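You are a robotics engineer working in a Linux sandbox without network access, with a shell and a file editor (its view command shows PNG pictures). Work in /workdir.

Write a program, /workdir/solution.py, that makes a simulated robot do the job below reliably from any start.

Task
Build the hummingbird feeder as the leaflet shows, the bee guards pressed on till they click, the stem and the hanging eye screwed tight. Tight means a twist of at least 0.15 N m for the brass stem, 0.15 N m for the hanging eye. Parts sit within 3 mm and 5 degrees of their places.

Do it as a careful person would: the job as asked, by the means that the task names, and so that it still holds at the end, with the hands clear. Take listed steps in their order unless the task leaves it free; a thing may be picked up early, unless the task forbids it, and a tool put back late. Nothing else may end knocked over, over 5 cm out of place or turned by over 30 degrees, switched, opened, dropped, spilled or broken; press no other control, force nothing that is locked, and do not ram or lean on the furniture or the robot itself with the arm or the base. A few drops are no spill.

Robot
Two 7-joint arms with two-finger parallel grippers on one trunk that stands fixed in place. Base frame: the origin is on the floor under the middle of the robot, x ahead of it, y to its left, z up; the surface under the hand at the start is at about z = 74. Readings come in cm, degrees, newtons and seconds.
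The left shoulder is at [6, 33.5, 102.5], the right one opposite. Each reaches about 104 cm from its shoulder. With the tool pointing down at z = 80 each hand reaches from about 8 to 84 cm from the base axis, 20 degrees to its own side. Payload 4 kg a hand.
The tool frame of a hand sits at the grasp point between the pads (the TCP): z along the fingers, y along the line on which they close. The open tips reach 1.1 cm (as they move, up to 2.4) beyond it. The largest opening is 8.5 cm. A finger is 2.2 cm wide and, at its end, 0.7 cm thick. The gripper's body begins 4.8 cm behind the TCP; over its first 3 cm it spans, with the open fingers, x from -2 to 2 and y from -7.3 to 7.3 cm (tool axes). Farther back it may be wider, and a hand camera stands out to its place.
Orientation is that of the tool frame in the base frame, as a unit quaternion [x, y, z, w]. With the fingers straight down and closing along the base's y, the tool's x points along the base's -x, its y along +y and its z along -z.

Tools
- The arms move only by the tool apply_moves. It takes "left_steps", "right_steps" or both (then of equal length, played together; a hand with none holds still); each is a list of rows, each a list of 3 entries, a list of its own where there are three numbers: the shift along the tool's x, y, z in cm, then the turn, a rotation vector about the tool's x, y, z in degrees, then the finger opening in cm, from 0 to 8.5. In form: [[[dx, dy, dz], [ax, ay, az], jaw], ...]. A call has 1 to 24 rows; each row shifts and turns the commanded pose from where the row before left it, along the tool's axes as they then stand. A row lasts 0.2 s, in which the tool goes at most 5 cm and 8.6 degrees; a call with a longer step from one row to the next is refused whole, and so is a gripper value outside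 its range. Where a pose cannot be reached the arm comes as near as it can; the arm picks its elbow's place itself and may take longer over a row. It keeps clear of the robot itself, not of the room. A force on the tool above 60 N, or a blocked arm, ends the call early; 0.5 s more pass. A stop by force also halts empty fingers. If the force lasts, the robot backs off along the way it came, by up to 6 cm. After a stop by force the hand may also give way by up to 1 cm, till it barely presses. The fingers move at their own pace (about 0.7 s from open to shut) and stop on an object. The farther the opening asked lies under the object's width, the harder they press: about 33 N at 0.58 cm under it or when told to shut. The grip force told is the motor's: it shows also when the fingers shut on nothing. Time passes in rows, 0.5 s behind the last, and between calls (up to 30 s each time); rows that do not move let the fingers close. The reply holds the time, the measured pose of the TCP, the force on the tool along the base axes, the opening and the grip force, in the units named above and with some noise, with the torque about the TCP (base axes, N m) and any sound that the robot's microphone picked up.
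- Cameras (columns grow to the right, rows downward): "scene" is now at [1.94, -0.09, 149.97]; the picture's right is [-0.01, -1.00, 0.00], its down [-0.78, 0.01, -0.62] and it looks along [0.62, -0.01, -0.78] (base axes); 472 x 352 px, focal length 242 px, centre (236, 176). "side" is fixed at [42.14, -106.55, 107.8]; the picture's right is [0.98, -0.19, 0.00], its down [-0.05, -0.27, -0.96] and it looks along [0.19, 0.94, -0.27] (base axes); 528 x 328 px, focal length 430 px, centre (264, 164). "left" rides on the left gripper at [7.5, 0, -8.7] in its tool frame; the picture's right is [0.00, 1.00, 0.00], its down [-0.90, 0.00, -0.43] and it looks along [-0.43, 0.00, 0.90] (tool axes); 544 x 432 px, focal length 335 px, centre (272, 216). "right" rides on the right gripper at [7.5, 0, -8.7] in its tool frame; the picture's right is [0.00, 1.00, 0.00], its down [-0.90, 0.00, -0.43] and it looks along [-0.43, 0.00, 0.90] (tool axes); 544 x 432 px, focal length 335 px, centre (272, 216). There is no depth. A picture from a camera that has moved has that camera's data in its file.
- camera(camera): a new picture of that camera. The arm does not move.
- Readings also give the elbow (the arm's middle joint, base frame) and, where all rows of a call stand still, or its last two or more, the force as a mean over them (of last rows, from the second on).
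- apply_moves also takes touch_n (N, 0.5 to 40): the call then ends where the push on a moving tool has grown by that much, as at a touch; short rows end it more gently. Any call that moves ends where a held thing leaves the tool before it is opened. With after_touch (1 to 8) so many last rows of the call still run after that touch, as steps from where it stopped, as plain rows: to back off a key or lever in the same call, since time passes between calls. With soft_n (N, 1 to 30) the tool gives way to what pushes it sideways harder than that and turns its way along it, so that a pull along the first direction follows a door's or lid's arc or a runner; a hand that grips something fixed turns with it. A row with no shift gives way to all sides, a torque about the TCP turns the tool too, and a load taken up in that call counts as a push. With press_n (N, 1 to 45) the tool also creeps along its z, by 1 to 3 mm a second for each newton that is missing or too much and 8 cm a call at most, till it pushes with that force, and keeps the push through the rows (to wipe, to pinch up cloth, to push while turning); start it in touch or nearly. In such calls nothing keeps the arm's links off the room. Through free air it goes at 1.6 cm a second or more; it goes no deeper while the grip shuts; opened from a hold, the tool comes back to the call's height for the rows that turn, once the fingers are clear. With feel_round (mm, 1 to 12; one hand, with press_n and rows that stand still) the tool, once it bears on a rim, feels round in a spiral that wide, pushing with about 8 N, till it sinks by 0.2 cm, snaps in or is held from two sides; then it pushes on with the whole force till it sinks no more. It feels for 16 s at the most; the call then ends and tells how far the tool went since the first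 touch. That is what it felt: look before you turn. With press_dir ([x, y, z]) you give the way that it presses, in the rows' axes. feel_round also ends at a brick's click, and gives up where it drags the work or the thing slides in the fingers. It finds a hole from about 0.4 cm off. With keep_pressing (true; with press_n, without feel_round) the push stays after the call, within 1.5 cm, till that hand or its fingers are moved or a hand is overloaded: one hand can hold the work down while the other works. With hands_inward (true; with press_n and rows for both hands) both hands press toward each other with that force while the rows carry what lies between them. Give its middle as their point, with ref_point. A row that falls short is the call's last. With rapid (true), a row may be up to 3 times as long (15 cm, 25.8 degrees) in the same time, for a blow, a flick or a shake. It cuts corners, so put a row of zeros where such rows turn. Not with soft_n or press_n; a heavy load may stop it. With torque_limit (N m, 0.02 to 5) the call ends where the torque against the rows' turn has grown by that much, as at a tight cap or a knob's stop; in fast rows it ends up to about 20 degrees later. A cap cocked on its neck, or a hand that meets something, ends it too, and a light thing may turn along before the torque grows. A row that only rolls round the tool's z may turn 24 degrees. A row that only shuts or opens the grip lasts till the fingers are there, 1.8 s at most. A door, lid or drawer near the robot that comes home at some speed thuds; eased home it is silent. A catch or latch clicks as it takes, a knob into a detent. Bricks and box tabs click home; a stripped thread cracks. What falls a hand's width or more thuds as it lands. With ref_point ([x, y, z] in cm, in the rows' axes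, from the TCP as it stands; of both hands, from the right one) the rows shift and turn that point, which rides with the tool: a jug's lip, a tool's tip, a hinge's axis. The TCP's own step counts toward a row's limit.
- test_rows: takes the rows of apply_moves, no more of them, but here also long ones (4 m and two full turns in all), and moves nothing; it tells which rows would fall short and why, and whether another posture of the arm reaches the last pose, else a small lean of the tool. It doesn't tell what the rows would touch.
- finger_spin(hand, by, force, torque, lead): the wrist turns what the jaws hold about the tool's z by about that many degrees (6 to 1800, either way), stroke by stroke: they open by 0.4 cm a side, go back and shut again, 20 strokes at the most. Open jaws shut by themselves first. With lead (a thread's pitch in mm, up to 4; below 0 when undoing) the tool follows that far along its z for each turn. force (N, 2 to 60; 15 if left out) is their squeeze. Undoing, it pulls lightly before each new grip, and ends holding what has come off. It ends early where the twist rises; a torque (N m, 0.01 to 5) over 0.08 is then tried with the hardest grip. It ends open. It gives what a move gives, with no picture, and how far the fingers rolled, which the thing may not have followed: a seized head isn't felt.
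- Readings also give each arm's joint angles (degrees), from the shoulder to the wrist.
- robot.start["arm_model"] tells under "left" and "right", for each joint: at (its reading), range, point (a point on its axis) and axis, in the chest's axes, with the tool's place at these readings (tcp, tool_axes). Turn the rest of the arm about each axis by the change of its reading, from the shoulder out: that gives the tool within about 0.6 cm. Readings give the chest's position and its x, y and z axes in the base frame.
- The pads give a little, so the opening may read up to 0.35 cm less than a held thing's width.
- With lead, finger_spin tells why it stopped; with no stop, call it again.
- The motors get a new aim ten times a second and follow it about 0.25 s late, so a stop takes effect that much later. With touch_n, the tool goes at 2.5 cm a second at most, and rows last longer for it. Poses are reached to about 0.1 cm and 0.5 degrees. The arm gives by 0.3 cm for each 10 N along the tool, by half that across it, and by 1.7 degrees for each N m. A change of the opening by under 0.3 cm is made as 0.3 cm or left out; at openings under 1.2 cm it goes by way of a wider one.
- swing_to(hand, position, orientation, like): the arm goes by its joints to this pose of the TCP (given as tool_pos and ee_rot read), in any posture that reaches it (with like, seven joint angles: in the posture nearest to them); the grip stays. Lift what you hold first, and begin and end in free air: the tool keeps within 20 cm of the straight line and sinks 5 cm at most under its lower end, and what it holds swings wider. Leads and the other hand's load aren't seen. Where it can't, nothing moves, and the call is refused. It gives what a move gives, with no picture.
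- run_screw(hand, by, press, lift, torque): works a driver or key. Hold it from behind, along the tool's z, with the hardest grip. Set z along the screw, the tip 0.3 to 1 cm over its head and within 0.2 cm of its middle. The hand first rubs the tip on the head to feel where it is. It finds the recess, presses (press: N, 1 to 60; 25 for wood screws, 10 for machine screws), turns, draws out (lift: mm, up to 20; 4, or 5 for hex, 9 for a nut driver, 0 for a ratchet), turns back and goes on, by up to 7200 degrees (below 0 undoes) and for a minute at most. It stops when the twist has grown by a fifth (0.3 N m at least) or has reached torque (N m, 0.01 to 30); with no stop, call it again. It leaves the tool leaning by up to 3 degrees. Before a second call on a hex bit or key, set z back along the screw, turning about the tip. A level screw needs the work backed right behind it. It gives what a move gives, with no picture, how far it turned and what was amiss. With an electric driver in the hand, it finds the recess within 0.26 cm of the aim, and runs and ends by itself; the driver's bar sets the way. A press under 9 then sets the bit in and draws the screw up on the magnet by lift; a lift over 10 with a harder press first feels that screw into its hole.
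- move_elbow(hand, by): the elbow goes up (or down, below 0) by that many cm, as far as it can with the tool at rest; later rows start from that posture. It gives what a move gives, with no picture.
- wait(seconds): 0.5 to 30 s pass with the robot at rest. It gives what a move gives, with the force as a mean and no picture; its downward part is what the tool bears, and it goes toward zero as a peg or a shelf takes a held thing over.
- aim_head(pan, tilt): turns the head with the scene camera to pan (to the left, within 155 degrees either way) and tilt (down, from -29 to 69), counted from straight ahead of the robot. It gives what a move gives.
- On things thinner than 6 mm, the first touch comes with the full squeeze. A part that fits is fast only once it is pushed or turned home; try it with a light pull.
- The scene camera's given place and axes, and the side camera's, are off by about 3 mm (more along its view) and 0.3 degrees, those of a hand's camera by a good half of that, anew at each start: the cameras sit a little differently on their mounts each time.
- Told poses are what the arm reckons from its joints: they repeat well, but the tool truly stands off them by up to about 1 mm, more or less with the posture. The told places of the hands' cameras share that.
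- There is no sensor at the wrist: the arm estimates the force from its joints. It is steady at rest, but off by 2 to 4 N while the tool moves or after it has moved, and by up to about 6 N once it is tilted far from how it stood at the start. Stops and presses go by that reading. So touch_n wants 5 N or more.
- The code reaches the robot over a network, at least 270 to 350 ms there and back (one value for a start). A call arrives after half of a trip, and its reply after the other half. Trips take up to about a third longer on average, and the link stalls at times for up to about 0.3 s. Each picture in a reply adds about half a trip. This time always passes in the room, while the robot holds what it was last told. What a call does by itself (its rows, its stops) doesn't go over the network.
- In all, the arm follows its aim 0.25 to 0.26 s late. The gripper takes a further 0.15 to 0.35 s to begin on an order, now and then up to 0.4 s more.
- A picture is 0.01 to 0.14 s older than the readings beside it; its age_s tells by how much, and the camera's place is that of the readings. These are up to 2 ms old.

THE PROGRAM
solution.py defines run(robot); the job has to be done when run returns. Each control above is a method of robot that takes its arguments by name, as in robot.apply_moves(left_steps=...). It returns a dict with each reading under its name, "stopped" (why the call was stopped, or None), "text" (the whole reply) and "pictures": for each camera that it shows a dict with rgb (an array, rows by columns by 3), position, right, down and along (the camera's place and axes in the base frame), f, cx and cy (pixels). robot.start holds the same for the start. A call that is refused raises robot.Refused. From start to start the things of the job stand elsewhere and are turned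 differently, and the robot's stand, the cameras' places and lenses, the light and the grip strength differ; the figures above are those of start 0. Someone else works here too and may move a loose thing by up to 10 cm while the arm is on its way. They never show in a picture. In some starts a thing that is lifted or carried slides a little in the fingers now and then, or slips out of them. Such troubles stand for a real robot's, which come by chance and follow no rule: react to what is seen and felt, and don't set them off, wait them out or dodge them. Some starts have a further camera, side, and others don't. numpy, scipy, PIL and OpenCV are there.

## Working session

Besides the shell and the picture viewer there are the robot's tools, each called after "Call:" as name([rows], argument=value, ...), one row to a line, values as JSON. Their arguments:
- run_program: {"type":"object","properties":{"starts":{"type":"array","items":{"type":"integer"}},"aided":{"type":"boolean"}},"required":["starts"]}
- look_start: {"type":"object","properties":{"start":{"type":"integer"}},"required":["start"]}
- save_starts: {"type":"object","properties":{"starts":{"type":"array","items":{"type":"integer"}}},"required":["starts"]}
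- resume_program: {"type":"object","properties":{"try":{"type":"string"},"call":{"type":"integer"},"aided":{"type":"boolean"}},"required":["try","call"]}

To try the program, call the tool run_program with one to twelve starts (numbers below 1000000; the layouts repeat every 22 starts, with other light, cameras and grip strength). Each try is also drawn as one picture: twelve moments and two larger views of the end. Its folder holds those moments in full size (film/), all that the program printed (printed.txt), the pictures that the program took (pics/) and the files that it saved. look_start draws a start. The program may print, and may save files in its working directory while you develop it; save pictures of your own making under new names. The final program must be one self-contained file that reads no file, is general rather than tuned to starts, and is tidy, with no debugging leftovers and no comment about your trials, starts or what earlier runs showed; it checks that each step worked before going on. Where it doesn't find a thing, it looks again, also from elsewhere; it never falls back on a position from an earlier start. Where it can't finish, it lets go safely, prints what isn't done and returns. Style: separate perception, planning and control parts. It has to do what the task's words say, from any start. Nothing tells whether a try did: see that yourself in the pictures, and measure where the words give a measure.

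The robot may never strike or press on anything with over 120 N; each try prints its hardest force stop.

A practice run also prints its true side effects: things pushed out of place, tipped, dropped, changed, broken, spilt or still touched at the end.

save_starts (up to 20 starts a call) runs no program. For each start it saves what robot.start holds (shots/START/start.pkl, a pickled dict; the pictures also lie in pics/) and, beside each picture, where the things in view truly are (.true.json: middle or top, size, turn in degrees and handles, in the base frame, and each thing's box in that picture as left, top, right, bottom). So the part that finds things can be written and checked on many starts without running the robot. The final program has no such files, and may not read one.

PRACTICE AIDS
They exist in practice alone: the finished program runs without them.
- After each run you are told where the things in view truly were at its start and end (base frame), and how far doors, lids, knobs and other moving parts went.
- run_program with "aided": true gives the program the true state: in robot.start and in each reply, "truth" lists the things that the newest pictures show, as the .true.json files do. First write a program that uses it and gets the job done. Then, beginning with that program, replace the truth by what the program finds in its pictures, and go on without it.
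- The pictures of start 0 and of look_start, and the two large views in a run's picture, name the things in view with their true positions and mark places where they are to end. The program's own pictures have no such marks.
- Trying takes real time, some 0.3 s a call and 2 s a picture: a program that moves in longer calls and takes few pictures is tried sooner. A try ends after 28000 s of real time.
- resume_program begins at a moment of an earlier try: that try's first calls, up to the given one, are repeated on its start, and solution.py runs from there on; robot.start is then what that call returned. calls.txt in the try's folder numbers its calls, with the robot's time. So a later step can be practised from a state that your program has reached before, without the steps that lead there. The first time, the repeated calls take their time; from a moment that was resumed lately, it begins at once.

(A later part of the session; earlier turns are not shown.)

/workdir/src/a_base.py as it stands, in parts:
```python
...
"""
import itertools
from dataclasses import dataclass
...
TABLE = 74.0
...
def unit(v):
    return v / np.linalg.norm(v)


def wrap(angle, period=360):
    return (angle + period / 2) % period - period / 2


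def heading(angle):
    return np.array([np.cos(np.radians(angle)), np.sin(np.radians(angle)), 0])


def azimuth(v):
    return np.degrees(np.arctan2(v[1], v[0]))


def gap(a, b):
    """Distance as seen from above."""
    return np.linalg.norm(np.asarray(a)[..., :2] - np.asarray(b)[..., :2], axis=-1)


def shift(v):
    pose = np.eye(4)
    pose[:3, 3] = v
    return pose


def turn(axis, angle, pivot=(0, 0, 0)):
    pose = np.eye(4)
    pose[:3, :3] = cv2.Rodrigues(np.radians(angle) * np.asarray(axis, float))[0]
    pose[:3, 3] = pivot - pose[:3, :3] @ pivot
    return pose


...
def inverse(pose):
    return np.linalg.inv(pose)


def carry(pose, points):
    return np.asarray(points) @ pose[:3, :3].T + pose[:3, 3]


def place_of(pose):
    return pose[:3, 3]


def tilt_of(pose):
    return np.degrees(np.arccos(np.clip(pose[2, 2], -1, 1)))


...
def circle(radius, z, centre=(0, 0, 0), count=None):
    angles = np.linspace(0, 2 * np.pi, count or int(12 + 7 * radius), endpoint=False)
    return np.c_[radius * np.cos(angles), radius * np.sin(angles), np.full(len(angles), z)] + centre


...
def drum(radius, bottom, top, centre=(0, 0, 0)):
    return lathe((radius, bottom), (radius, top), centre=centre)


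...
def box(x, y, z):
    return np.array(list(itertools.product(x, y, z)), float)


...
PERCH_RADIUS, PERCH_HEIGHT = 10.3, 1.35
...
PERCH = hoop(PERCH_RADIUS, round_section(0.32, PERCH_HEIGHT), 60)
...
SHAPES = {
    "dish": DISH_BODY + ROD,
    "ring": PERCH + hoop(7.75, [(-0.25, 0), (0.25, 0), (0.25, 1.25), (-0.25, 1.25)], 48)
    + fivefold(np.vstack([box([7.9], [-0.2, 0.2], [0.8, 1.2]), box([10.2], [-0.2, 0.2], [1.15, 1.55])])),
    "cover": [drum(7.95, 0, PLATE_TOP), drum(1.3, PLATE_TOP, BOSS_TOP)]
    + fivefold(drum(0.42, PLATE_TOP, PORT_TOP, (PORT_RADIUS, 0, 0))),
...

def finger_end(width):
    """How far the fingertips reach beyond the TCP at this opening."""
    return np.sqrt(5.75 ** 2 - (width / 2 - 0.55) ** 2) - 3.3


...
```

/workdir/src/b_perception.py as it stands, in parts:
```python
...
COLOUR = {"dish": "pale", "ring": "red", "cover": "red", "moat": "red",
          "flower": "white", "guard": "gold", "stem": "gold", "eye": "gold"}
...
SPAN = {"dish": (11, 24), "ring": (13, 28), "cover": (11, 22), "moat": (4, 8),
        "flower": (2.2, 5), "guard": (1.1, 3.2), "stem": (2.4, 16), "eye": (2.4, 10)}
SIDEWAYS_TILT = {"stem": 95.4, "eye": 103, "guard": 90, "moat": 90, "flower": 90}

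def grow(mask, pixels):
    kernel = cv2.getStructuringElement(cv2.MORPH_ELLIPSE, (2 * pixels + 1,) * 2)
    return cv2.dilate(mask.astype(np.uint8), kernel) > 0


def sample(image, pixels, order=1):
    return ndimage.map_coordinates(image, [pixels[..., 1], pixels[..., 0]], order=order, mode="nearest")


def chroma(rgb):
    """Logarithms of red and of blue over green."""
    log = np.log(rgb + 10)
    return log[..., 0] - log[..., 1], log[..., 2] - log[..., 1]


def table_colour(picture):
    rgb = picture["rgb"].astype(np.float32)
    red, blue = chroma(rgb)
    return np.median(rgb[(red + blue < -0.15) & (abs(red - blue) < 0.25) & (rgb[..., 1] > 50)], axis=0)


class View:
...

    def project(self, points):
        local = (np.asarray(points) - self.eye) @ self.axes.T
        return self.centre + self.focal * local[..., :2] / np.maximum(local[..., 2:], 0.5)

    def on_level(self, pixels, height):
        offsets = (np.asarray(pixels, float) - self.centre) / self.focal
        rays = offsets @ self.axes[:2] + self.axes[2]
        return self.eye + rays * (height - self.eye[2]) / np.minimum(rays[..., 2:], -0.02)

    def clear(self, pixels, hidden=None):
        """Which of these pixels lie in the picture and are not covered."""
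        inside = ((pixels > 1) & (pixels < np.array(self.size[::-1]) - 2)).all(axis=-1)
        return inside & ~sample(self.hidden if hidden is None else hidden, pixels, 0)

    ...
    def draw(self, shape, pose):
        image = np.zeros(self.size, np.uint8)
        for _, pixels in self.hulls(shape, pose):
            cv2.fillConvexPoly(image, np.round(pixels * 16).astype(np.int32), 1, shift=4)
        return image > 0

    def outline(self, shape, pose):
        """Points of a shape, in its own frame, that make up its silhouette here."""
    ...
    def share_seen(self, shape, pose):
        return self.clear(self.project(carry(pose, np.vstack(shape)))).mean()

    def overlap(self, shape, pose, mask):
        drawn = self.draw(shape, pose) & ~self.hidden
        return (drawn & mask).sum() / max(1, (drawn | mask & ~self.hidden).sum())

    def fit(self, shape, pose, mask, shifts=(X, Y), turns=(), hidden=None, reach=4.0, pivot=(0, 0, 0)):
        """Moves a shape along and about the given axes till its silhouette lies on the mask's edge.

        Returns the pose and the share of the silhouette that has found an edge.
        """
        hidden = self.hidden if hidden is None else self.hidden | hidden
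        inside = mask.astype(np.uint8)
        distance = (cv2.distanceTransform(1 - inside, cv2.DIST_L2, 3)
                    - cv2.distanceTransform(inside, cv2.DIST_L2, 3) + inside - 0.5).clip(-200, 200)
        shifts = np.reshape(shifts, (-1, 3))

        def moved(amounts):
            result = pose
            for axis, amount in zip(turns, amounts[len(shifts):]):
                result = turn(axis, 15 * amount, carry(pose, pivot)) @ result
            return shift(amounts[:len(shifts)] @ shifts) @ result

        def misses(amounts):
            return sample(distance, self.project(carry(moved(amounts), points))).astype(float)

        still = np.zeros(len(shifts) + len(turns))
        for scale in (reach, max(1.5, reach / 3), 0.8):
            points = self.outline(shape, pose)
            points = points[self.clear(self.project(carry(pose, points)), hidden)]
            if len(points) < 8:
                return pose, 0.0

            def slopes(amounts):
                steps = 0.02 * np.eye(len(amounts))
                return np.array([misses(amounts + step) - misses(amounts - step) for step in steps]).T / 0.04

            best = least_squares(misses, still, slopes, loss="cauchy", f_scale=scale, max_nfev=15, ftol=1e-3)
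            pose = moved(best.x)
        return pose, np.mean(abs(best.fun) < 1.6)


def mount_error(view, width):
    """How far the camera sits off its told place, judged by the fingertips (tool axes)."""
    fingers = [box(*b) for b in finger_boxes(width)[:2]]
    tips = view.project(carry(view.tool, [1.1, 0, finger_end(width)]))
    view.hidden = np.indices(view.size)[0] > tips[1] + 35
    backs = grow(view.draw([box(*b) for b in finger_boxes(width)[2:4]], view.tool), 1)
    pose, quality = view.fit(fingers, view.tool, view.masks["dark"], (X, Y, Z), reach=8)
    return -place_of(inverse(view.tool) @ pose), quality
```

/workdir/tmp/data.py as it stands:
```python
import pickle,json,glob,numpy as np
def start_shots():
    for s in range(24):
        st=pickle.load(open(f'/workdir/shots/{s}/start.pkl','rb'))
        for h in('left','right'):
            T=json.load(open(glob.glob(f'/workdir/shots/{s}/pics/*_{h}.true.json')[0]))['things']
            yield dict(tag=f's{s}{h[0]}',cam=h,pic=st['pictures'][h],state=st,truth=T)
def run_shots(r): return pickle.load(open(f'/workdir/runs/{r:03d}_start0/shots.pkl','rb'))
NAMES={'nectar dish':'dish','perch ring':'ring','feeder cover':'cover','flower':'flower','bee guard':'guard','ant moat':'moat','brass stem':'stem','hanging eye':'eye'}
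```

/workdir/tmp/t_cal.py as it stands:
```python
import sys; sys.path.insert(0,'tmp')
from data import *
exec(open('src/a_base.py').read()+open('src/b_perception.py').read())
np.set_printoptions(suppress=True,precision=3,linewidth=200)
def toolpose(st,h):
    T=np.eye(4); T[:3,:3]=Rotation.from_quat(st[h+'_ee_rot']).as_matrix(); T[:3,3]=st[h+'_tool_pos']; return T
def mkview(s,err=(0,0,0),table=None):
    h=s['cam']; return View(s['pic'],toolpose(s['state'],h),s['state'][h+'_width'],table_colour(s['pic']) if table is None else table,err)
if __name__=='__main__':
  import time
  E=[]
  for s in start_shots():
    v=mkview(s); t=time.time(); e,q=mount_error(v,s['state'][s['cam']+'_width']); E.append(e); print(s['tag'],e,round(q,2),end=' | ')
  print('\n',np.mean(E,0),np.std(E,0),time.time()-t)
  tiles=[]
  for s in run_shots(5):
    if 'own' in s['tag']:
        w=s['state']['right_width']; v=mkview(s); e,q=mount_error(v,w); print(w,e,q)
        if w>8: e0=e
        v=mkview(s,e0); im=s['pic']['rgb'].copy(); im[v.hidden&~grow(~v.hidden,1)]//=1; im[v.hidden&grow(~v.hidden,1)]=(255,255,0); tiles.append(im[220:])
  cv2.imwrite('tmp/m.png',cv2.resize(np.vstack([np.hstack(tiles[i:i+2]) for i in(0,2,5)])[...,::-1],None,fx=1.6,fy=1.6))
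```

View /workdir/tmp/m.png

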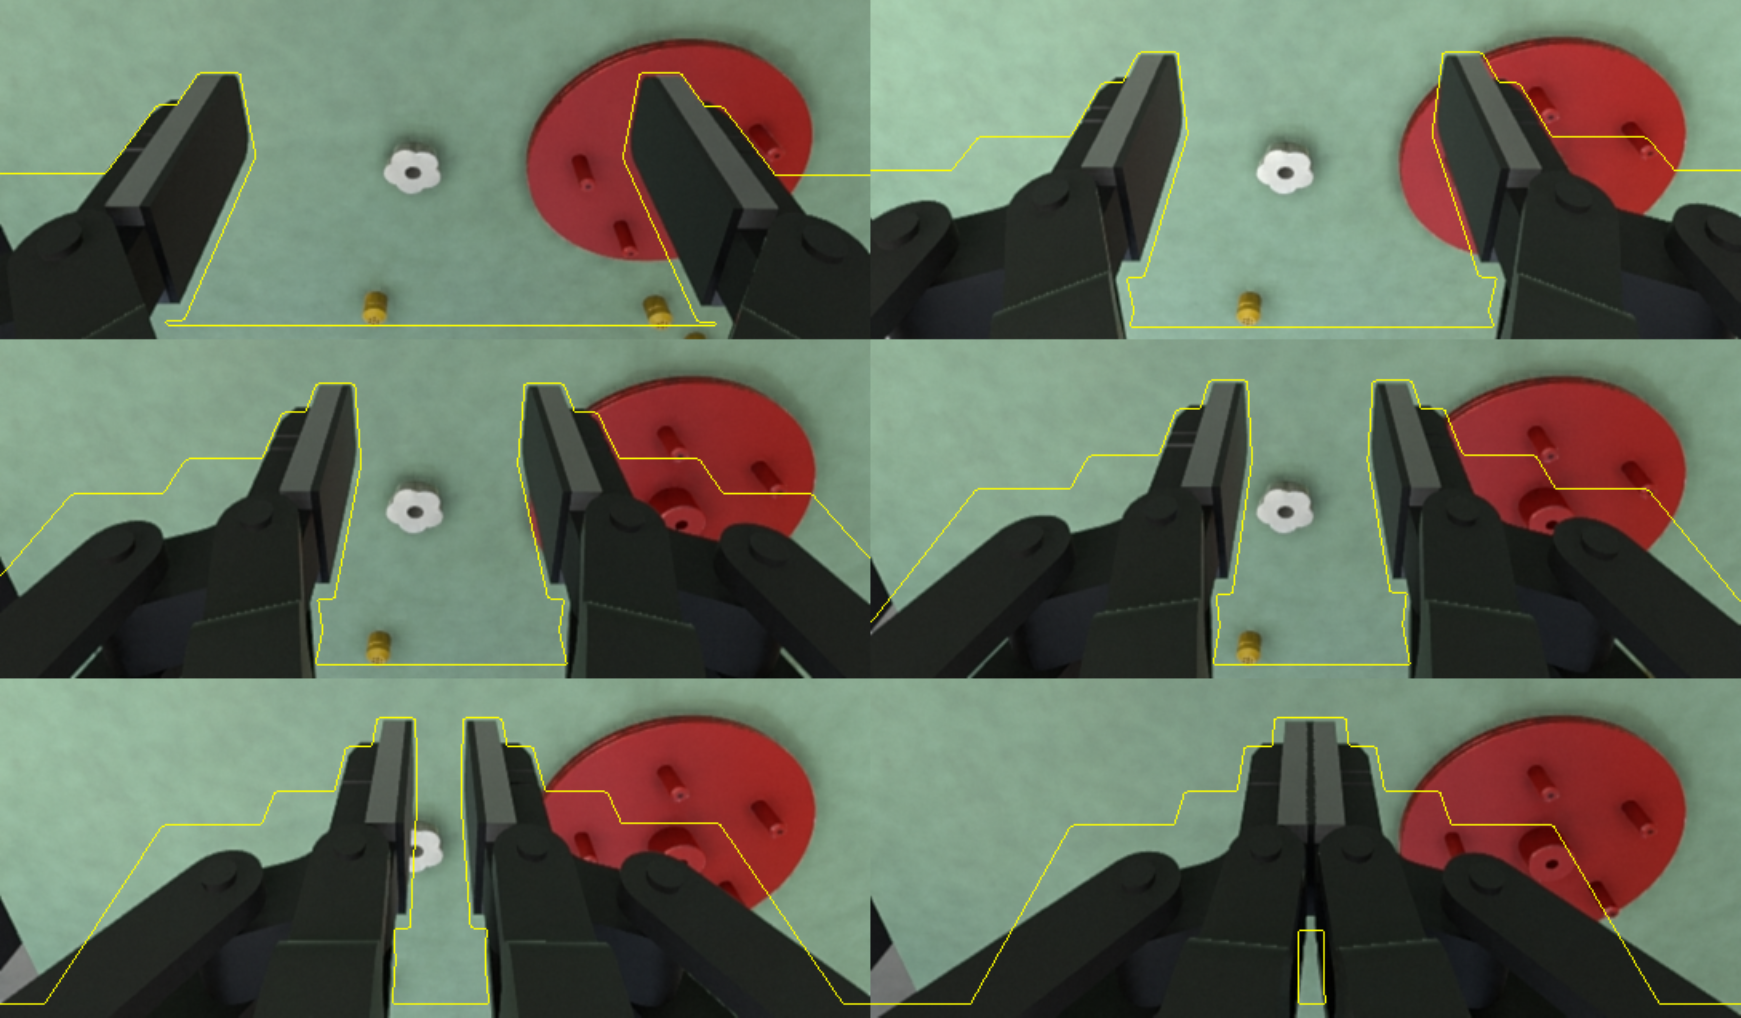

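```bash
cd /workdir; cat > tmp/t_pad.py <<'E'
exec(open('tmp/t_cal.py').read().split("if __name__")[0])
S=list(start_shots()); V=[mkview(s) for s in S]
def pads(w,c=0.4,t=0.75,hw=1.1,de=0,ds=0):
    end=finger_end(w)+de; out=[]
    for sg in(1,-1):
        y=sg*np.array([w/2+ds,w/2+ds+t]); P=[box([-hw,hw],y,[end-3.75])]
        for a in (0,30,60,90):
            x=hw-c+c*np.cos(np.radians(a)); P.append(box([-x,x],y,[end-c+c*np.sin(np.radians(a))]))
        out.append(np.vstack(P))
    return out
def trial(**k):
    E=[];Q=[]
    for s,v in zip(S,V):
        w=s['state'][s['cam']+'_width']
        rows,cols=np.indices(v.size); tip=v.project(carry(v.tool,[1.1,w/2+0.75,finger_end(w)]))
        v.hidden=(rows>tip[1]+100)|((rows>tip[1]+12)&(abs(cols-272)>tip[0]-272))
        m=v.masks['dark']&~v.masks['red']&~v.masks['gold']
        sh=pads(w,**k)
        pose,q=v.fit(sh,v.tool,m,(X,Y,Z),reach=8); E.append(-place_of(inverse(v.tool)@pose))
        pts=v.outline(sh,pose); px=v.project(carry(pose,pts)); px=px[v.clear(px)]
        ins=m.astype(np.uint8); d=cv2.distanceTransform(1-ins,cv2.DIST_L2,3)-cv2.distanceTransform(ins,cv2.DIST_L2,3)+ins-.5
        Q.append(np.mean(np.minimum(abs(sample(d,px)),2)))
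    E=np.array(E); print(k,E.mean(0),E.std(0),np.median(Q).round(3)); return E
for c in(0.01,0.2,0.3,0.4,0.5,0.65): trial(c=c)
for t in(0.65,0.7,0.8): trial(c=0.4,t=t)
for hw in (1.0,1.05,1.15): trial(c=0.4,hw=hw)
E
python3 tmp/t_pad.py
```

```text
{'c': 0.01} [0.057 0.003 0.124] [0.165 0.108 0.213] 0.924
{'c': 0.2} [ 0.034 -0.     0.125] [0.158 0.104 0.216] 0.869
{'c': 0.3} [ 0.025 -0.     0.113] [0.161 0.105 0.214] 0.749
{'c': 0.4} [ 0.014 -0.     0.091] [0.161 0.105 0.215] 0.593
{'c': 0.5} [-0.    -0.     0.066] [0.16  0.105 0.215] 0.484
{'c': 0.65} [-0.017 -0.     0.02 ] [0.16  0.104 0.216] 0.491
{'c': 0.4, 't': 0.65} [0.012 0.    0.093] [0.16  0.105 0.215] 0.51
{'c': 0.4, 't': 0.7} [0.015 0.    0.091] [0.16  0.105 0.215] 0.572
{'c': 0.4, 't': 0.8} [ 0.013 -0.     0.092] [0.161 0.105 0.214] 0.618
{'c': 0.4, 'hw': 1.0} [0.051 0.    0.017] [0.16  0.105 0.218] 0.554
{'c': 0.4, 'hw': 1.05} [ 0.029 -0.     0.053] [0.16  0.105 0.216] 0.413
{'c': 0.4, 'hw': 1.15} [-0.017 -0.001  0.11 ] [0.163 0.104 0.211] 0.842
```

```bash
cd /workdir; python3 - <<'E'
s=open('src/b_perception.py').read()
i=s.index('def mount_error')
s=s[:i]+'''def mount_error(view, width):
    """How far the camera sits off its told place, judged by the open fingertips (tool axes)."""
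    side, end = width / 2, finger_end(width)
    profile = [(1.07, end - 3.75)] + [(0.52 + 0.55 * x, end - 0.55 + 0.55 * z)
                                      for x, z, _ in map(heading, (0, 30, 60, 90))]
    pads = [np.vstack([box([-x, x], [sign * side, sign * (side + 0.7)], [z]) for x, z in profile])
            for sign in (1, -1)]
    column, row = view.project(carry(view.tool, [1.1, side + 0.75, end]))
    rows, columns = np.indices(view.size)
    tips = copy.copy(view)
    tips.hidden = (rows > row + 100) | (rows > row + 12) & (abs(columns - view.centre[0]) > column - view.centre[0])
    dark = view.masks["dark"] & ~view.masks["red"] & ~view.masks["gold"]
    pose, quality = tips.fit(pads, view.tool, dark, (X, Y, Z), reach=8)
    return -place_of(inverse(view.tool) @ pose), quality


@dataclass(eq=False)
class Part:
    kind: str
    pose: np.ndarray
    quality: float = 1.0

    @property
    def shape(self):
        return SHAPES[self.kind]

    @property
    def points(self):
        return carry(self.pose, np.vstack(self.shape))

    @property
    def middle(self):
        return carry(self.pose, HEIGHT[self.kind] / 2 * Z)

    @property
    def standing(self):
        return tilt_of(self.pose) < 25


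def resting(kind, place, tilt=0, direction=0, level=TABLE):
    """The pose of a part that rests with its middle over a place and its axis tipped toward a direction."""
    pose = turn(Z, direction) @ turn(Y, tilt) @ shift(-HEIGHT[kind] / 2 * Z)
    return shift([place[0], place[1], level - carry(pose, np.vstack(SHAPES[kind]))[:, 2].min()]) @ pose


def attitudes(kind):
    """The (tilt, direction) pairs to try for a loose part."""
    spins = {"eye": (0, 45, 90, 135), "flower": (0, 24, 48)}.get(kind, (0,))
    tipped = range(0, 360, 20) if kind in SIDEWAYS_TILT else ()
    return [(0, spin) for spin in spins] + [(SIDEWAYS_TILT[kind], direction) for direction in tipped]


def spoke_spin(view, pose):
    """The ring's pose, turned so that its spokes lie where they are seen."""
    spins = np.arange(0, 72, 1.0)
    spots = [[radius * heading(spin + 72 * k) + 1.2 * Z for k in range(5) for radius in (9.0, 9.3, 9.6)]
             for spin in spins]
    pixels = view.project(carry(pose, spots))
    hits = (sample(view.masks["red"], pixels, 0) & view.clear(pixels)).sum(axis=1)
    return pose @ turn(Z, spins[np.argmax(ndimage.gaussian_filter1d(1.0 * hits, 1.5, mode="wrap"))])


def settle(view, kind, pose, mask, reach=4.0):
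    """Fits a resting part to a mask; gives it with its overlap as the quality."""
    shape = SHAPES[kind]
    if kind == "ring":
        disc = [drum(PERCH_RADIUS + 0.3, PERCH_HEIGHT, PERCH_HEIGHT)]
        hull = cv2.convexHull(cv2.findNonZero(mask.astype(np.uint8)))
        pose, _ = view.fit(disc, pose, cv2.fillConvexPoly(np.zeros(view.size, np.uint8), hull, 1), reach=reach)
        pose, reach = spoke_spin(view, view.fit(PERCH, pose, mask, reach=2)[0]), 2
    round_one = kind in ("dish", "cover", "stem", "guard", "moat") and tilt_of(pose) < 25
    pose, _ = view.fit(shape, pose, mask, turns=() if round_one else (Z,), reach=reach,
                       pivot=HEIGHT[kind] / 2 * Z)
    return Part(kind, pose, view.overlap(shape, pose, mask))


def identify(view, blob, kinds):
    """The part, of one of these kinds, that best explains a blob."""
    pixels = np.argwhere(blob)[:, ::-1]
    spots = view.on_level(cv2.convexHull(pixels)[:, 0], TABLE + 1)
    span = 2 * cv2.minEnclosingCircle(spots[:, :2].astype(np.float32))[1]
    middle = (pixels.min(axis=0) + pixels.max(axis=0)) / 2
    guesses = []
    for kind in (kind for kind in kinds if SPAN[kind][0] < span < SPAN[kind][1]):
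        poses = []
        for tilt, direction in attitudes(kind):
            height = Part(kind, resting(kind, (0, 0), tilt, direction)).middle[2]
            place = view.on_level(middle, height) if span < 11 else (spots.min(axis=0) + spots.max(axis=0)) / 2
            poses.append(resting(kind, place, tilt, direction))
        poses.sort(key=lambda pose: -view.overlap(SHAPES[kind], pose, blob))
        tries = [pose for pose in poses if tilt_of(pose) < 25][:1] + [pose for pose in poses if tilt_of(pose) > 25][:2]
        guesses += [settle(view, kind, pose, blob, reach=max(4, np.ptp(pixels) / 20)) for pose in tries]
    return max(guesses, key=lambda part: part.quality + 0.04 * part.standing, default=None)


def find_parts(view, covered=None):
    """The loose parts that lie on the table in this view."""
    view = view.without(covered)
    found = []
    for colour in ("red", "pale", "white", "gold"):
        mask = (view.masks[colour] & ~view.hidden).astype(np.uint8)
        if colour in ("pale", "white"):
            mask = cv2.morphologyEx(mask, cv2.MORPH_OPEN, np.ones((3, 3), np.uint8))
        count, labels, stats, _ = cv2.connectedComponentsWithStats(mask)
        for label in (label for label in range(1, count) if stats[label, 4] > 40):
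            corner, extent = stats[label, :2], stats[label, 2:4]
            near, window = view.crop(corner - 12 - extent // 3, corner + extent + 12 + extent // 3)
            blob = labels[window] == label
            if colour in ("pale", "white"):
                blob = ndimage.binary_fill_holes(blob)
            rim = grow(blob, 4) & ~grow(blob, 2) & ~near.hidden
            if near.masks["table"][rim].sum() <= 0.6 * rim.sum():
                continue
            part = identify(near, blob, [kind for kind in COLOUR if COLOUR[kind] == colour])
            if part and part.quality > 0.62:
                seen = view.share_seen(part.shape, part.pose)
                if seen > (0.55 if SPAN[part.kind][0] > 10 else 0.9):
                    part.quality *= seen
                    found.append(part)
    return found
'''
s=s.replace('''    def project(self, points):''','''    def without(self, covered):
        """This view with further pixels counted as hidden."""
        view = copy.copy(self)
        view.hidden = self.hidden if covered is None else self.hidden | covered
        return view

    def crop(self, low, high):
        """The part of this view between two corners, and its window in the whole."""
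        low, high = np.maximum(low, 0).astype(int), np.maximum(high, 0).astype(int)
        window = np.s_[low[1]:high[1], low[0]:high[0]]
        view = copy.copy(self)
        view.centre, view.rgb, view.hidden = self.centre - low, self.rgb[window], self.hidden[window]
        view.masks = {name: mask[window] for name, mask in self.masks.items()}
        view.size = view.hidden.shape
        return view, window

    def project(self, points):''')
s=s.replace('''    def clear(self, pixels, hidden=None):''','''    def clear(self, pixels):''').replace("self.hidden if hidden is None else hidden, pixels, 0)","self.hidden, pixels, 0)")
s=s.replace("turns=(), hidden=None, reach","turns=(), reach").replace("        hidden = self.hidden if hidden is None else self.hidden | hidden\n","").replace("points)), hidden)]","points)))]")
open('src/b_perception.py','w').write(s)
s=open('src/a_base.py').read()
s=s.replace("import itertools","import copy\nimport itertools").replace('''

def finger_end''','''HEIGHT = {kind: np.vstack(shape)[:, 2].max() for kind, shape in SHAPES.items()}


def finger_end''',1).replace("}\nHEIGHT","}\nHEIGHT")
open('src/a_base.py','w').write(s)
E
cat > tmp/t_det.py <<'E'
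exec(open('tmp/t_cal.py').read().split("if __name__")[0])
import time,collections
def overlay(v,rgb,parts):
    im=rgb.copy()
    for p in parts:
        px=v.project(carry(p.pose,v.outline(p.shape,p.pose)))
        for x,y in px.round().astype(int):
            if 0<=x<544 and 0<=y<432: im[y,x]=(0,0,255)
        x,y=v.project(p.middle).astype(int); cv2.putText(im,f'{p.kind[:2]}{p.quality:.2f}'+('' if p.standing else 'T'),(x+8,y-8),0,0.4,(0,0,0))
    return im
if __name__=='__main__':
  R=collections.defaultdict(list); t0=time.time(); tiles=[]
  for s in start_shots():
    v=mkview(s); e,q=mount_error(v,s['state'][s['cam']+'_width']); v=mkview(s,e)
    P=find_parts(v); used=set(); bad=False
    for p in P:
        T=[t for t in s['truth'] if NAMES[t['name']]==p.kind]
        t=min(T,key=lambda t:gap(t['centre'],p.middle)) if T else None
        if t is None or gap(t['centre'],p.middle)>0.6 or (t['tilt']<20)!=p.standing: print(s['tag'],'FALSE',p.kind,p.middle,p.quality,tilt_of(p.pose),t and t['centre']); bad=True
        if t is None: continue
        used.add(id(t)); d=p.middle-t['centre']; ya=0
        if not p.standing and p.kind in('stem','eye'): ya=wrap(azimuth(p.pose[:3,2])-t['yaw']+(90 if p.kind=='eye' else 0))
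        if p.kind in('ring','flower'): ya=wrap(azimuth(p.pose[:3,0])-t['yaw']+18,72)
        R[p.kind].append([*d,ya,p.quality])
    for t in s['truth']:
        if id(t) not in used:
            k=NAMES[t['name']]; pose=resting(k,t['centre'],t['tilt'],t['yaw']-(90 if k=='eye' else 0)); sh=v.share_seen(SHAPES[k],pose)
            if sh>0.95: print(s['tag'],'MISSED',k,t['centre'],v.project(t['centre'])); bad=True
    if bad: tiles.append(overlay(v,s['pic']['rgb'],P))
  print('time',(time.time()-t0)/48)
  for k,r in R.items(): r=np.array(r); print(k,len(r),'med',np.median(r,0),'std',r.std(0),'minq',r[:,4].min())
  tiles=(tiles+[np.zeros((432,544,3),np.uint8)]*9)[:9]
  cv2.imwrite('tmp/m.png',np.vstack([np.hstack(tiles[i:i+3]) for i in(0,3,6)])[...,::-1])
E
python3 tmp/t_det.py
```

```text
s3l FALSE flower [ 58.901 -14.379  75.55 ] 0.8285099693885993 90.0 [59.1, -14.6, 74.6]
s3r FALSE guard [ 67.792 -23.748  74.8  ] 0.8507462686567164 90.0 [67.8, -23.7, 74.8]
s5l MISSED ring [54.1, 44.9, 74.8] [404.727 186.199]
s11l FALSE flower [ 74.601 -15.507  74.6  ] 0.7307692307692307 0.0 [73.9, -15.3, 74.6]
s13r FALSE guard [ 89.369 -34.839  74.8  ] 0.9322033898305084 90.0 [89.5, -35.1, 74.8]
s13r MISSED guard [48.7, -19.3, 74.8] [532.427 127.387]
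s14r FALSE guard [ 83.39  -25.001  74.8  ] 0.8487394957983193 90.0 [83.1, -24.7, 74.8]
s15r FALSE dish [ 86.634 -12.265  77.2  ] 0.5233739138103004 0.0 [55.4, -0.3, 77.2]
s15r FALSE flower [70.349  1.698 74.6  ] 0.7859007832898173 0.0 [69.8, 1.4, 74.6]
s16r FALSE dish [63.066 10.117 77.2  ] 0.6343266786081266 0.0 [62.9, 11.0, 77.2]
s16r FALSE flower [ 65.982 -30.7    75.55 ] 0.906060606060606 90.0 [66.0, -30.8, 74.6]
s16r MISSED guard [88.4, -17.6, 74.8] [274.543 383.362]
s19l MISSED eye [56.6, 26.4, 74.8] [286.934 198.708]
time 0.5024875849485397
ring 18 med [ 0.166  0.062  0.035 19.196  0.571] std [0.126 0.089 0.    1.401 0.054] minq 0.46185234500232686
dish 31 med [0.013 0.008 0.    0.    0.741] std [5.519 2.117 0.    0.    0.151] minq 0.5185855620532204
flower 128 med [ 0.159 -0.014  0.     0.444  0.874] std [0.178 0.176 0.118 6.178 0.046] minq 0.697077477925631
eye 11 med [ 0.034 -0.012 -0.021 -0.053  0.783] std [0.221 0.119 0.    1.579 0.046] minq 0.7224770642201835
cover 30 med [ 0.105 -0.011  0.05   0.     0.87 ] std [0.113 0.159 0.    0.    0.148] minq 0.5789972021588323
guard 122 med [ 0.106 -0.003  0.     0.     0.881] std [0.103 0.139 0.    0.    0.038] minq 0.7906976744186046
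stem 14 med [ 0.038  0.057 -0.    -0.025  0.784] std [ 0.131  0.138  0.    28.456  0.039] minq 0.6883875248838752
moat 8 med [ 0.001 -0.004  0.     0.     0.862] std [0.202 0.086 0.    0.    0.021] minq 0.8357723577235773
```

View /workdir/tmp/m.png

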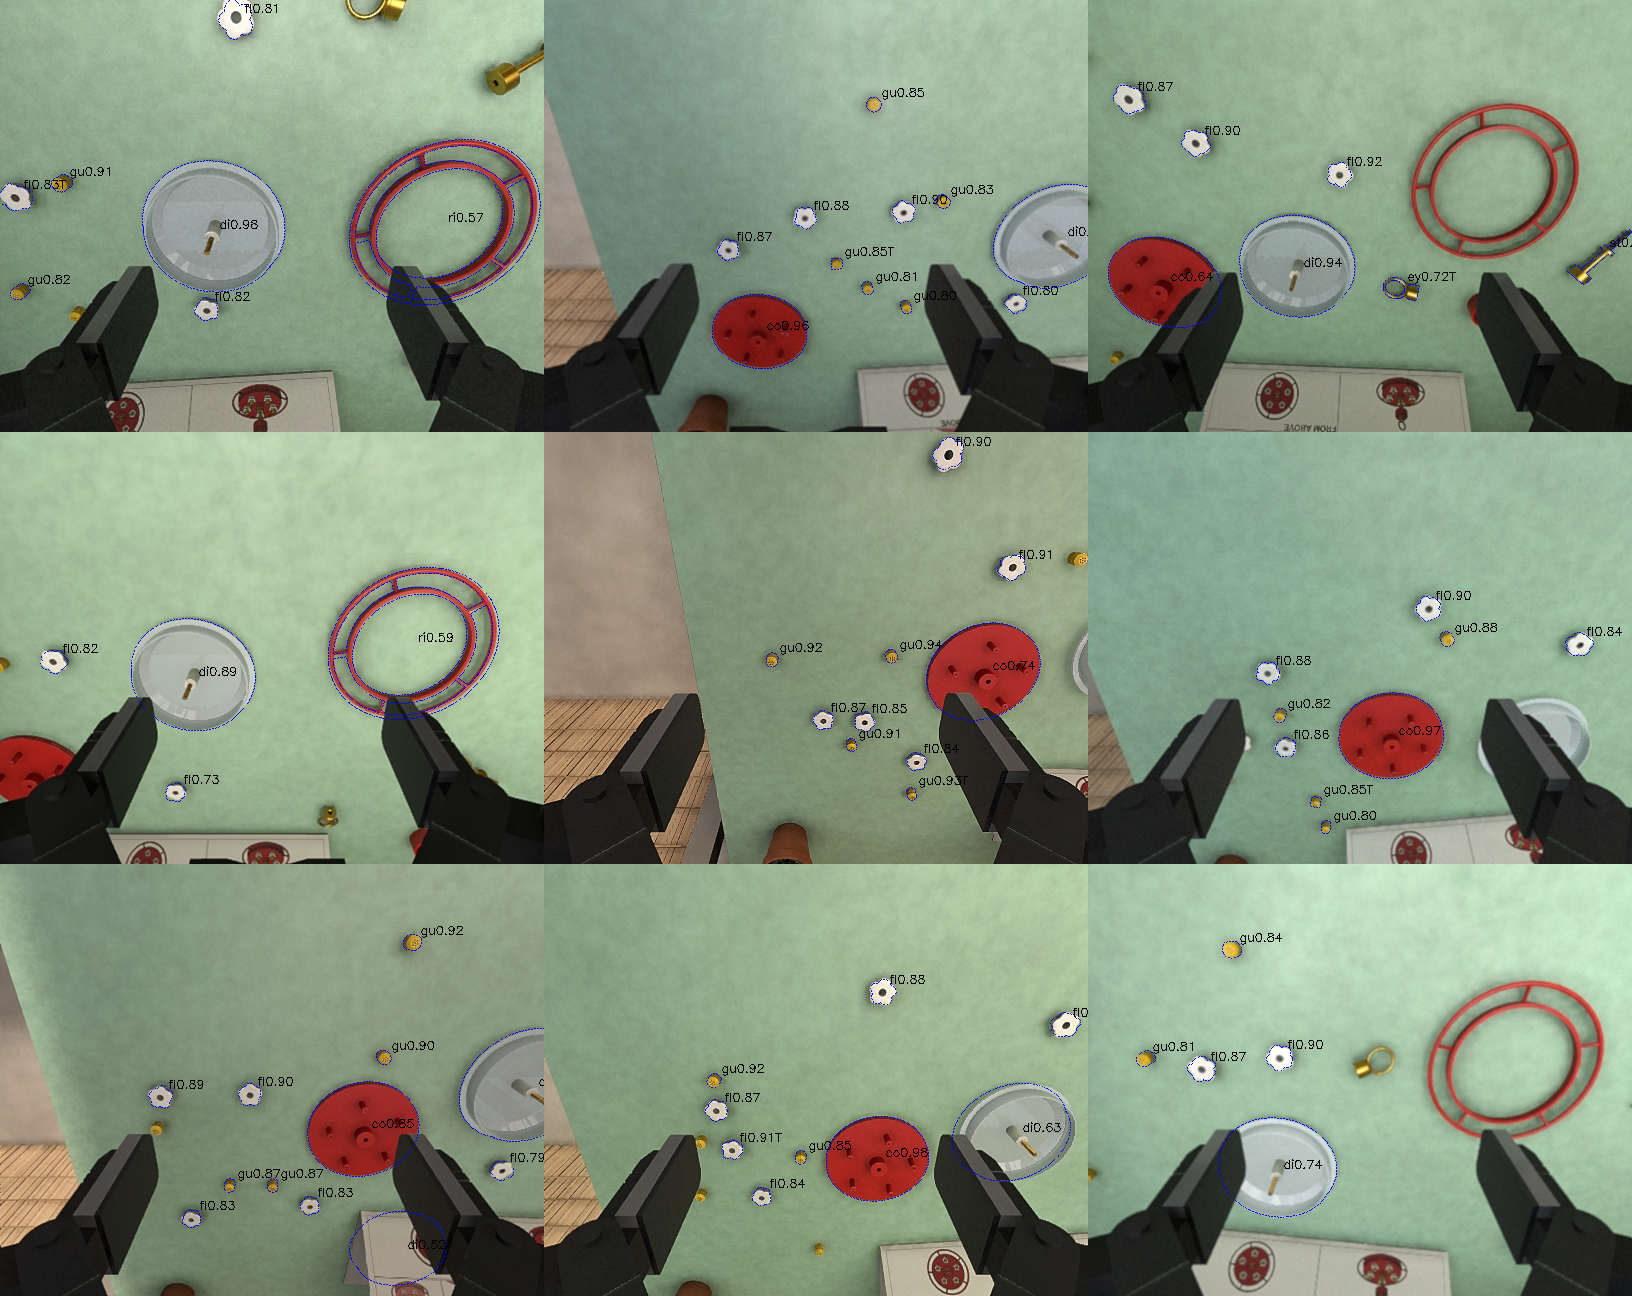

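```bash
cd /workdir; python3 - <<'E'
import pickle,json
st=pickle.load(open('shots/3/start.pkl','rb')); print(json.dumps(st['arm_model']['left'],default=list)[:1500]); print(st['chest position'],st['chest axes'],st['left_joint angles'],st['left_tool_pos'],st['left_ee_rot'])
st=pickle.load(open('shots/9/start.pkl','rb')); print(st['chest position'],st['chest axes'])
E
python3 - <<'E'
s=open('/workdir/src/b_perception.py').read()
# distance field as a function, edge-based quality
s=s.replace('''def chroma(rgb):''','''def edge_distance(mask):
    """Pixels from the mask's edge, negative inside."""
    inside = mask.astype(np.uint8)
    return (cv2.distanceTransform(1 - inside, cv2.DIST_L2, 3).clip(0, 200)
            - cv2.distanceTransform(inside, cv2.DIST_L2, 3).clip(0, 200) + inside - 0.5)


def chroma(rgb):''')
s=s.replace('''        inside = mask.astype(np.uint8)
        distance = (cv2.distanceTransform(1 - inside, cv2.DIST_L2, 3)
                    - cv2.distanceTransform(inside, cv2.DIST_L2, 3) + inside - 0.5).clip(-200, 200)
''','''        distance = edge_distance(mask)
''')
s=s.replace('''        Returns the pose and the share of the silhouette that has found an edge.
''','''        Returns the pose and how well the silhouette has found edges, from 0 to 1.
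''')
s=s.replace("        return pose, np.mean(abs(best.fun) < 1.6)\n",'''        return pose, 1 - np.mean(np.minimum(abs(best.fun) / max(3, 0.25 * self.scale(place_of(pose))), 1))

    def dark_spot(self, point, radius, rim, search=0.6):
        """Finds a level dark disc within a brighter rim near a point; gives its middle and contrast."""
        pitch = 0.04
        steps = np.arange(-round((search + rim) / pitch), round((search + rim) / pitch) + 1) * pitch
        grid = point + steps[:, None, None] * X + steps[None, :, None] * Y
        pixels = self.project(grid).astype(np.float32)
        patch = np.log(cv2.remap(self.rgb, pixels, None, cv2.INTER_LINEAR, borderMode=cv2.BORDER_REPLICATE) + 15)
        near = steps[abs(steps) <= rim]
        offsets = near[:, None, None] * X + near[None, :, None] * Y
        distance, bearing = gap(offsets, Z), np.arctan2(offsets[..., 1], offsets[..., 0])

        def mean(kernel):
            return cv2.filter2D(patch, -1, kernel / kernel.sum())

        band = (distance > radius + pitch) & (distance <= rim)
        sides = np.array([mean(band & (np.cos(bearing - angle) > 0.7)) for angle in np.arange(6) * np.pi / 3])
        contrast = ((sides.min(axis=0) + sides.mean(axis=0)) / 2 - mean(distance <= radius)).max(axis=2)
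        contrast[(gap(grid, point) > search) | ~self.clear(pixels)] = -1
        peak = contrast.max()
        best = grid[np.unravel_index(contrast.argmax(), contrast.shape)]
        weights = np.maximum(contrast - peak + 0.3 * abs(peak) + 1e-6, 0) * (gap(grid, best) < radius)
        return (grid * weights[..., None]).sum(axis=(0, 1)) / weights.sum(), peak
''')
s=s.replace('''    def on_level(''','''    def scale(self, point):
        """Pixels to the centimetre at a point."""
        return self.focal / np.linalg.norm(point - self.eye)

    def on_level(''')
i=s.index("    pose, _ = view.fit(shape, pose, mask, turns=() if round_one"); j=s.index("def identify")
s=s[:i]+'''    pose, quality = view.fit(shape, pose, mask, turns=() if round_one else (Z,), reach=reach,
                             pivot=HEIGHT[kind] / 2 * Z)
    explained = grow(view.draw(shape, pose), 1 + int(view.scale(place_of(pose)) / 12))
    return Part(kind, pose, quality * explained[mask].mean())


def hole_of(view, part, search=0.6):
    """Where the hole in a standing part's top is seen, and its contrast."""
    height, radius, rim = HOLES[part.kind]
    return view.dark_spot(carry(part.pose, height * Z), radius, rim, search)


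def sharpen(view, part):
    """Corrects the place of a pale part by its clearest feature, and marks it down where that is missing."""
    if part.kind == "flower" and part.standing:
        hole, contrast = hole_of(view, part, 0.9)
        if contrast > 0.15:
            return Part(part.kind, shift(hole - carry(part.pose, HEIGHT["flower"] * Z)) @ part.pose, part.quality + 0.15)
    if part.kind == "dish" and view.share_seen(ROD, part.pose) == 1:
        pose, quality = view.fit(ROD, part.pose, view.masks["gold"])
        if quality > 0.55 and gap(place_of(pose), place_of(part.pose)) < 1.5:
            return Part(part.kind, pose, max(part.quality, 0.7))
    return Part(part.kind, part.pose, part.quality * (0.6 if part.kind == "dish" else 1))


'''+s[j:]
s=s.replace('''        guesses += [settle(view, kind, pose, blob, reach=max(4, np.ptp(pixels) / 20)) for pose in tries]
    return max(guesses, key=lambda part: part.quality + 0.04 * part.standing, default=None)''','''        guesses += [sharpen(view, settle(view, kind, pose, blob, max(4, np.ptp(pixels) / 20))) for pose in tries]
    lead = 0.04 if view.scale(spots[0]) > 13 else 0.2
    return max(guesses, key=lambda part: part.quality + lead * (part.standing != (part.kind in ("stem", "eye"))),
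               default=None)''')
s=s.replace("part.quality > 0.62","part.quality > 0.5")
s=s.replace('''SIDEWAYS_TILT =''','''HOLES = {"flower": (1.2, 0.45, 0.9), "cover": (BOSS_TOP, 0.35, 0.8), "moat": (2.8, 0.35, 0.65)}
SIDEWAYS_TILT =''')
s=s.replace("Fits a resting part to a mask; gives it with its overlap as the quality.","Fits a resting part to a blob.")
open('/workdir/src/b_perception.py','w').write(s)
E
python3 tmp/t_det.py
```

```text
{"at": [1.82, 32.97, -36.17, 75.43, 19.2, 77.57, 142.43], "range": [[-175.0, 175.0], [-126.0, 126.0], [-175.0, 175.0], [2.0, 145.0], [-175.0, 175.0], [-117.0, 117.0], [-175.0, 175.0]], "point": [[6.0, 33.0, -12.84], [6.02, 33.54, 0.0], [17.48, 33.81, 17.65], [28.59, 32.94, 35.5], [44.39, 20.02, 31.25], [52.58, 13.69, 28.98], [52.58, 13.66, 12.23]], "axis": [[0.0, 0.0, -1.0], [0.0317, 0.9995, 0.0], [0.5439, -0.0173, 0.839], [0.5205, 0.7912, -0.3212], [0.7739, -0.596, -0.2141], [0.6102, 0.7922, 0.0001], [0.0011, -0.0006, -1.0]], "slides": [false, false, false, false, false, false, false], "tcp": [52.6, 13.65, -1.97], "tool_axes": [[-1.0, 0.0006, -0.0011], [0.0006, 1.0, -0.0006], [0.0011, -0.0006, -1.0]]}
[-0.0, -0.01, 102.49] [[1.0, -0.0002, 0.0], [0.0002, 1.0, 0.0], [0.0, 0.0, 1.0]] [1.8, 33.0, -36.2, 75.4, 19.2, 77.6, 142.4] [52.61, 13.63, 100.51] [0.0, 1.0, 0.0, 0.001]
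[-0.0, -0.01, 102.49] [[1.0, -0.0002, 0.0], [0.0002, 1.0, 0.0], [0.0, 0.0, 1.0]]
s13r MISSED guard [48.7, -19.3, 74.8] [532.427 127.387]
s16r MISSED guard [88.4, -17.6, 74.8] [274.543 383.362]
s19l MISSED eye [56.6, 26.4, 74.8] [286.934 198.708]
time 0.5811379651228586
ring 21 med [ 0.181  0.058  0.035 19.233  0.563] std [0.122 0.09  0.    1.347 0.061] minq 0.4726044265434529
dish 25 med [0.073 0.014 0.    0.    0.7  ] std [0.147 0.102 0.    0.    0.197] minq 0.31258200926960894
flower 129 med [ 0.035 -0.015 -0.     0.405  0.886] std [0.11  0.11  0.    5.98  0.102] minq 0.48331539710288224
eye 11 med [ 0.036 -0.012 -0.021  0.264  0.846] std [0.219 0.117 0.    1.559 0.016] minq 0.8203735635361046
cover 30 med [ 0.105 -0.011  0.05   0.     0.79 ] std [0.113 0.159 0.    0.    0.131] minq 0.5446285802448894
guard 122 med [ 0.108 -0.003  0.     0.     0.913] std [0.103 0.14  0.    0.    0.018] minq 0.8507162116390343
stem 14 med [ 0.038  0.048 -0.    -0.025  0.823] std [ 0.131  0.138  0.    28.452  0.036] minq 0.7446823314549023
moat 8 med [ 0.001 -0.004  0.     0.     0.694] std [0.202 0.086 0.    0.    0.072] minq 0.5489822507236741
```

```bash
cd /workdir; cat > tmp/t_det2.py <<'E'
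exec(open('tmp/t_det.py').read().split("if __name__=='__main__':\n  R=")[0])
S0={s['cam']:s for s in start_shots() if s['tag'] in('s0l','s0r')}
CAL={h:mount_error(mkview(s),8.51)[0] for h,s in S0.items()}; TAB={h:table_colour(s['pic']) for h,s in S0.items()}
def v0(s): return mkview(s,CAL[s['cam']],TAB[s['cam']])
def tile(v,rgb,p,size=260):
    im=cv2.resize(rgb,None,fx=3,fy=3,interpolation=cv2.INTER_CUBIC); px=v.project(carry(p.pose,v.outline(p.shape,p.pose)))*3+1
    for x,y in px.round().astype(int): cv2.circle(im,(x,y),0 if np.ptp(px,axis=0).max()<300 else 1,(0,0,255),-1)
    c=(px.min(0)+px.max(0))/2; r=np.ptp(px,axis=0).max()*0.6
    M=np.array([[size/2/r,0,size/2-c[0]*size/2/r],[0,size/2/r,size/2-c[1]*size/2/r]]); return cv2.warpAffine(im,M,(size,size),flags=cv2.INTER_AREA)
def sheet(tiles,cols,name='tmp/m.png'):
    tiles=tiles+[np.zeros_like(tiles[0])]*(-len(tiles)%cols)
    cv2.imwrite(name,np.vstack([np.hstack(tiles[i:i+cols]) for i in range(0,len(tiles),cols)])[...,::-1])
if __name__=='__main__':
  print(CAL); tiles=[]
  for s in run_shots(4):
    k=s['tag'].split()[0]; v=v0(s); P=[p for p in find_parts(v) if p.kind==k]
    if not P: print(s['tag'],'none'); continue
    p=min(P,key=lambda p:np.linalg.norm(v.project(p.middle)-v.centre)); t=min([t for t in s['truth'] if NAMES[t['name']]==k],key=lambda t:gap(t['centre'],p.middle))
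    print(s['tag'],p.middle-t['centre'],round(p.quality,2),round(tilt_of(p.pose)),'view',unit(p.middle-v.eye).round(2)); tiles.append(tile(v,s['pic']['rgb'],p))
  sheet(tiles,7)
E
python3 tmp/t_det2.py
```

```text
{'left': array([-0.219,  0.179,  0.222]), 'right': array([-0.166, -0.131,  0.438])}
cover top [0.011 0.085 0.05 ] 0.89 0 view [ 0.04  0.01 -1.  ]
cover 45 [0.095 0.097 0.05 ] 0.79 0 view [ 0.7   0.01 -0.71]
cover side none
flower top [-0.003  0.065 -0.   ] 0.56 0 view [ 0.01  0.02 -1.  ]
flower 50 [-0.024  0.053 -0.   ] 0.74 0 view [ 0.65 -0.   -0.76]
flower side [0.268 0.028 0.   ] 0.51 0 view [ 0.87  0.01 -0.49]
guard top [0.009 0.025 0.   ] 0.86 0 view [ 0.02  0.01 -1.  ]
guard 50 [0.024 0.032 0.   ] 0.93 0 view [ 0.64  0.01 -0.77]
guard side none
dish top [-0.027 -0.027  0.   ] 0.91 0 view [ 0.33  0.13 -0.93]
dish 45 [-0.086 -0.059  0.   ] 0.86 0 view [ 0.69  0.25 -0.68]
dish side none
dish side2 none
ring top none
ring 45 [ 0.17  -0.021  0.035] 0.5 0 view [ 0.7  -0.01 -0.71]
ring side [ 0.177 -0.072  0.035] 0.61 0 view [ 0.89 -0.33 -0.32]
ring close [-0.31  -0.059  0.035] 0.43 0 view [ 0.78 -0.01 -0.63]
stem top [-0.115  0.047 -0.   ] 0.85 95 view [ 0.   -0.01 -1.  ]
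stem end none
stem side [-0.133  0.137 -0.   ] 0.83 95 view [-0.69 -0.51 -0.51]
stem nutend [-0.066  0.053 -0.   ] 0.81 95 view [-0.65  0.12 -0.76]
moat top [0.035 0.069 0.   ] 0.84 0 view [-0.02  0.01 -1.  ]
moat 55 [-0.004 -0.052  0.   ] 0.54 0 view [-0.02 -0.57 -0.82]
moat side none
eye top [ 0.062  0.014 -0.021] 0.84 103 view [-0.01 -0.01 -1.  ]
eye a none
eye b [ 0.083 -0.025 -0.021] 0.9 103 view [-0.62 -0.66 -0.42]
```

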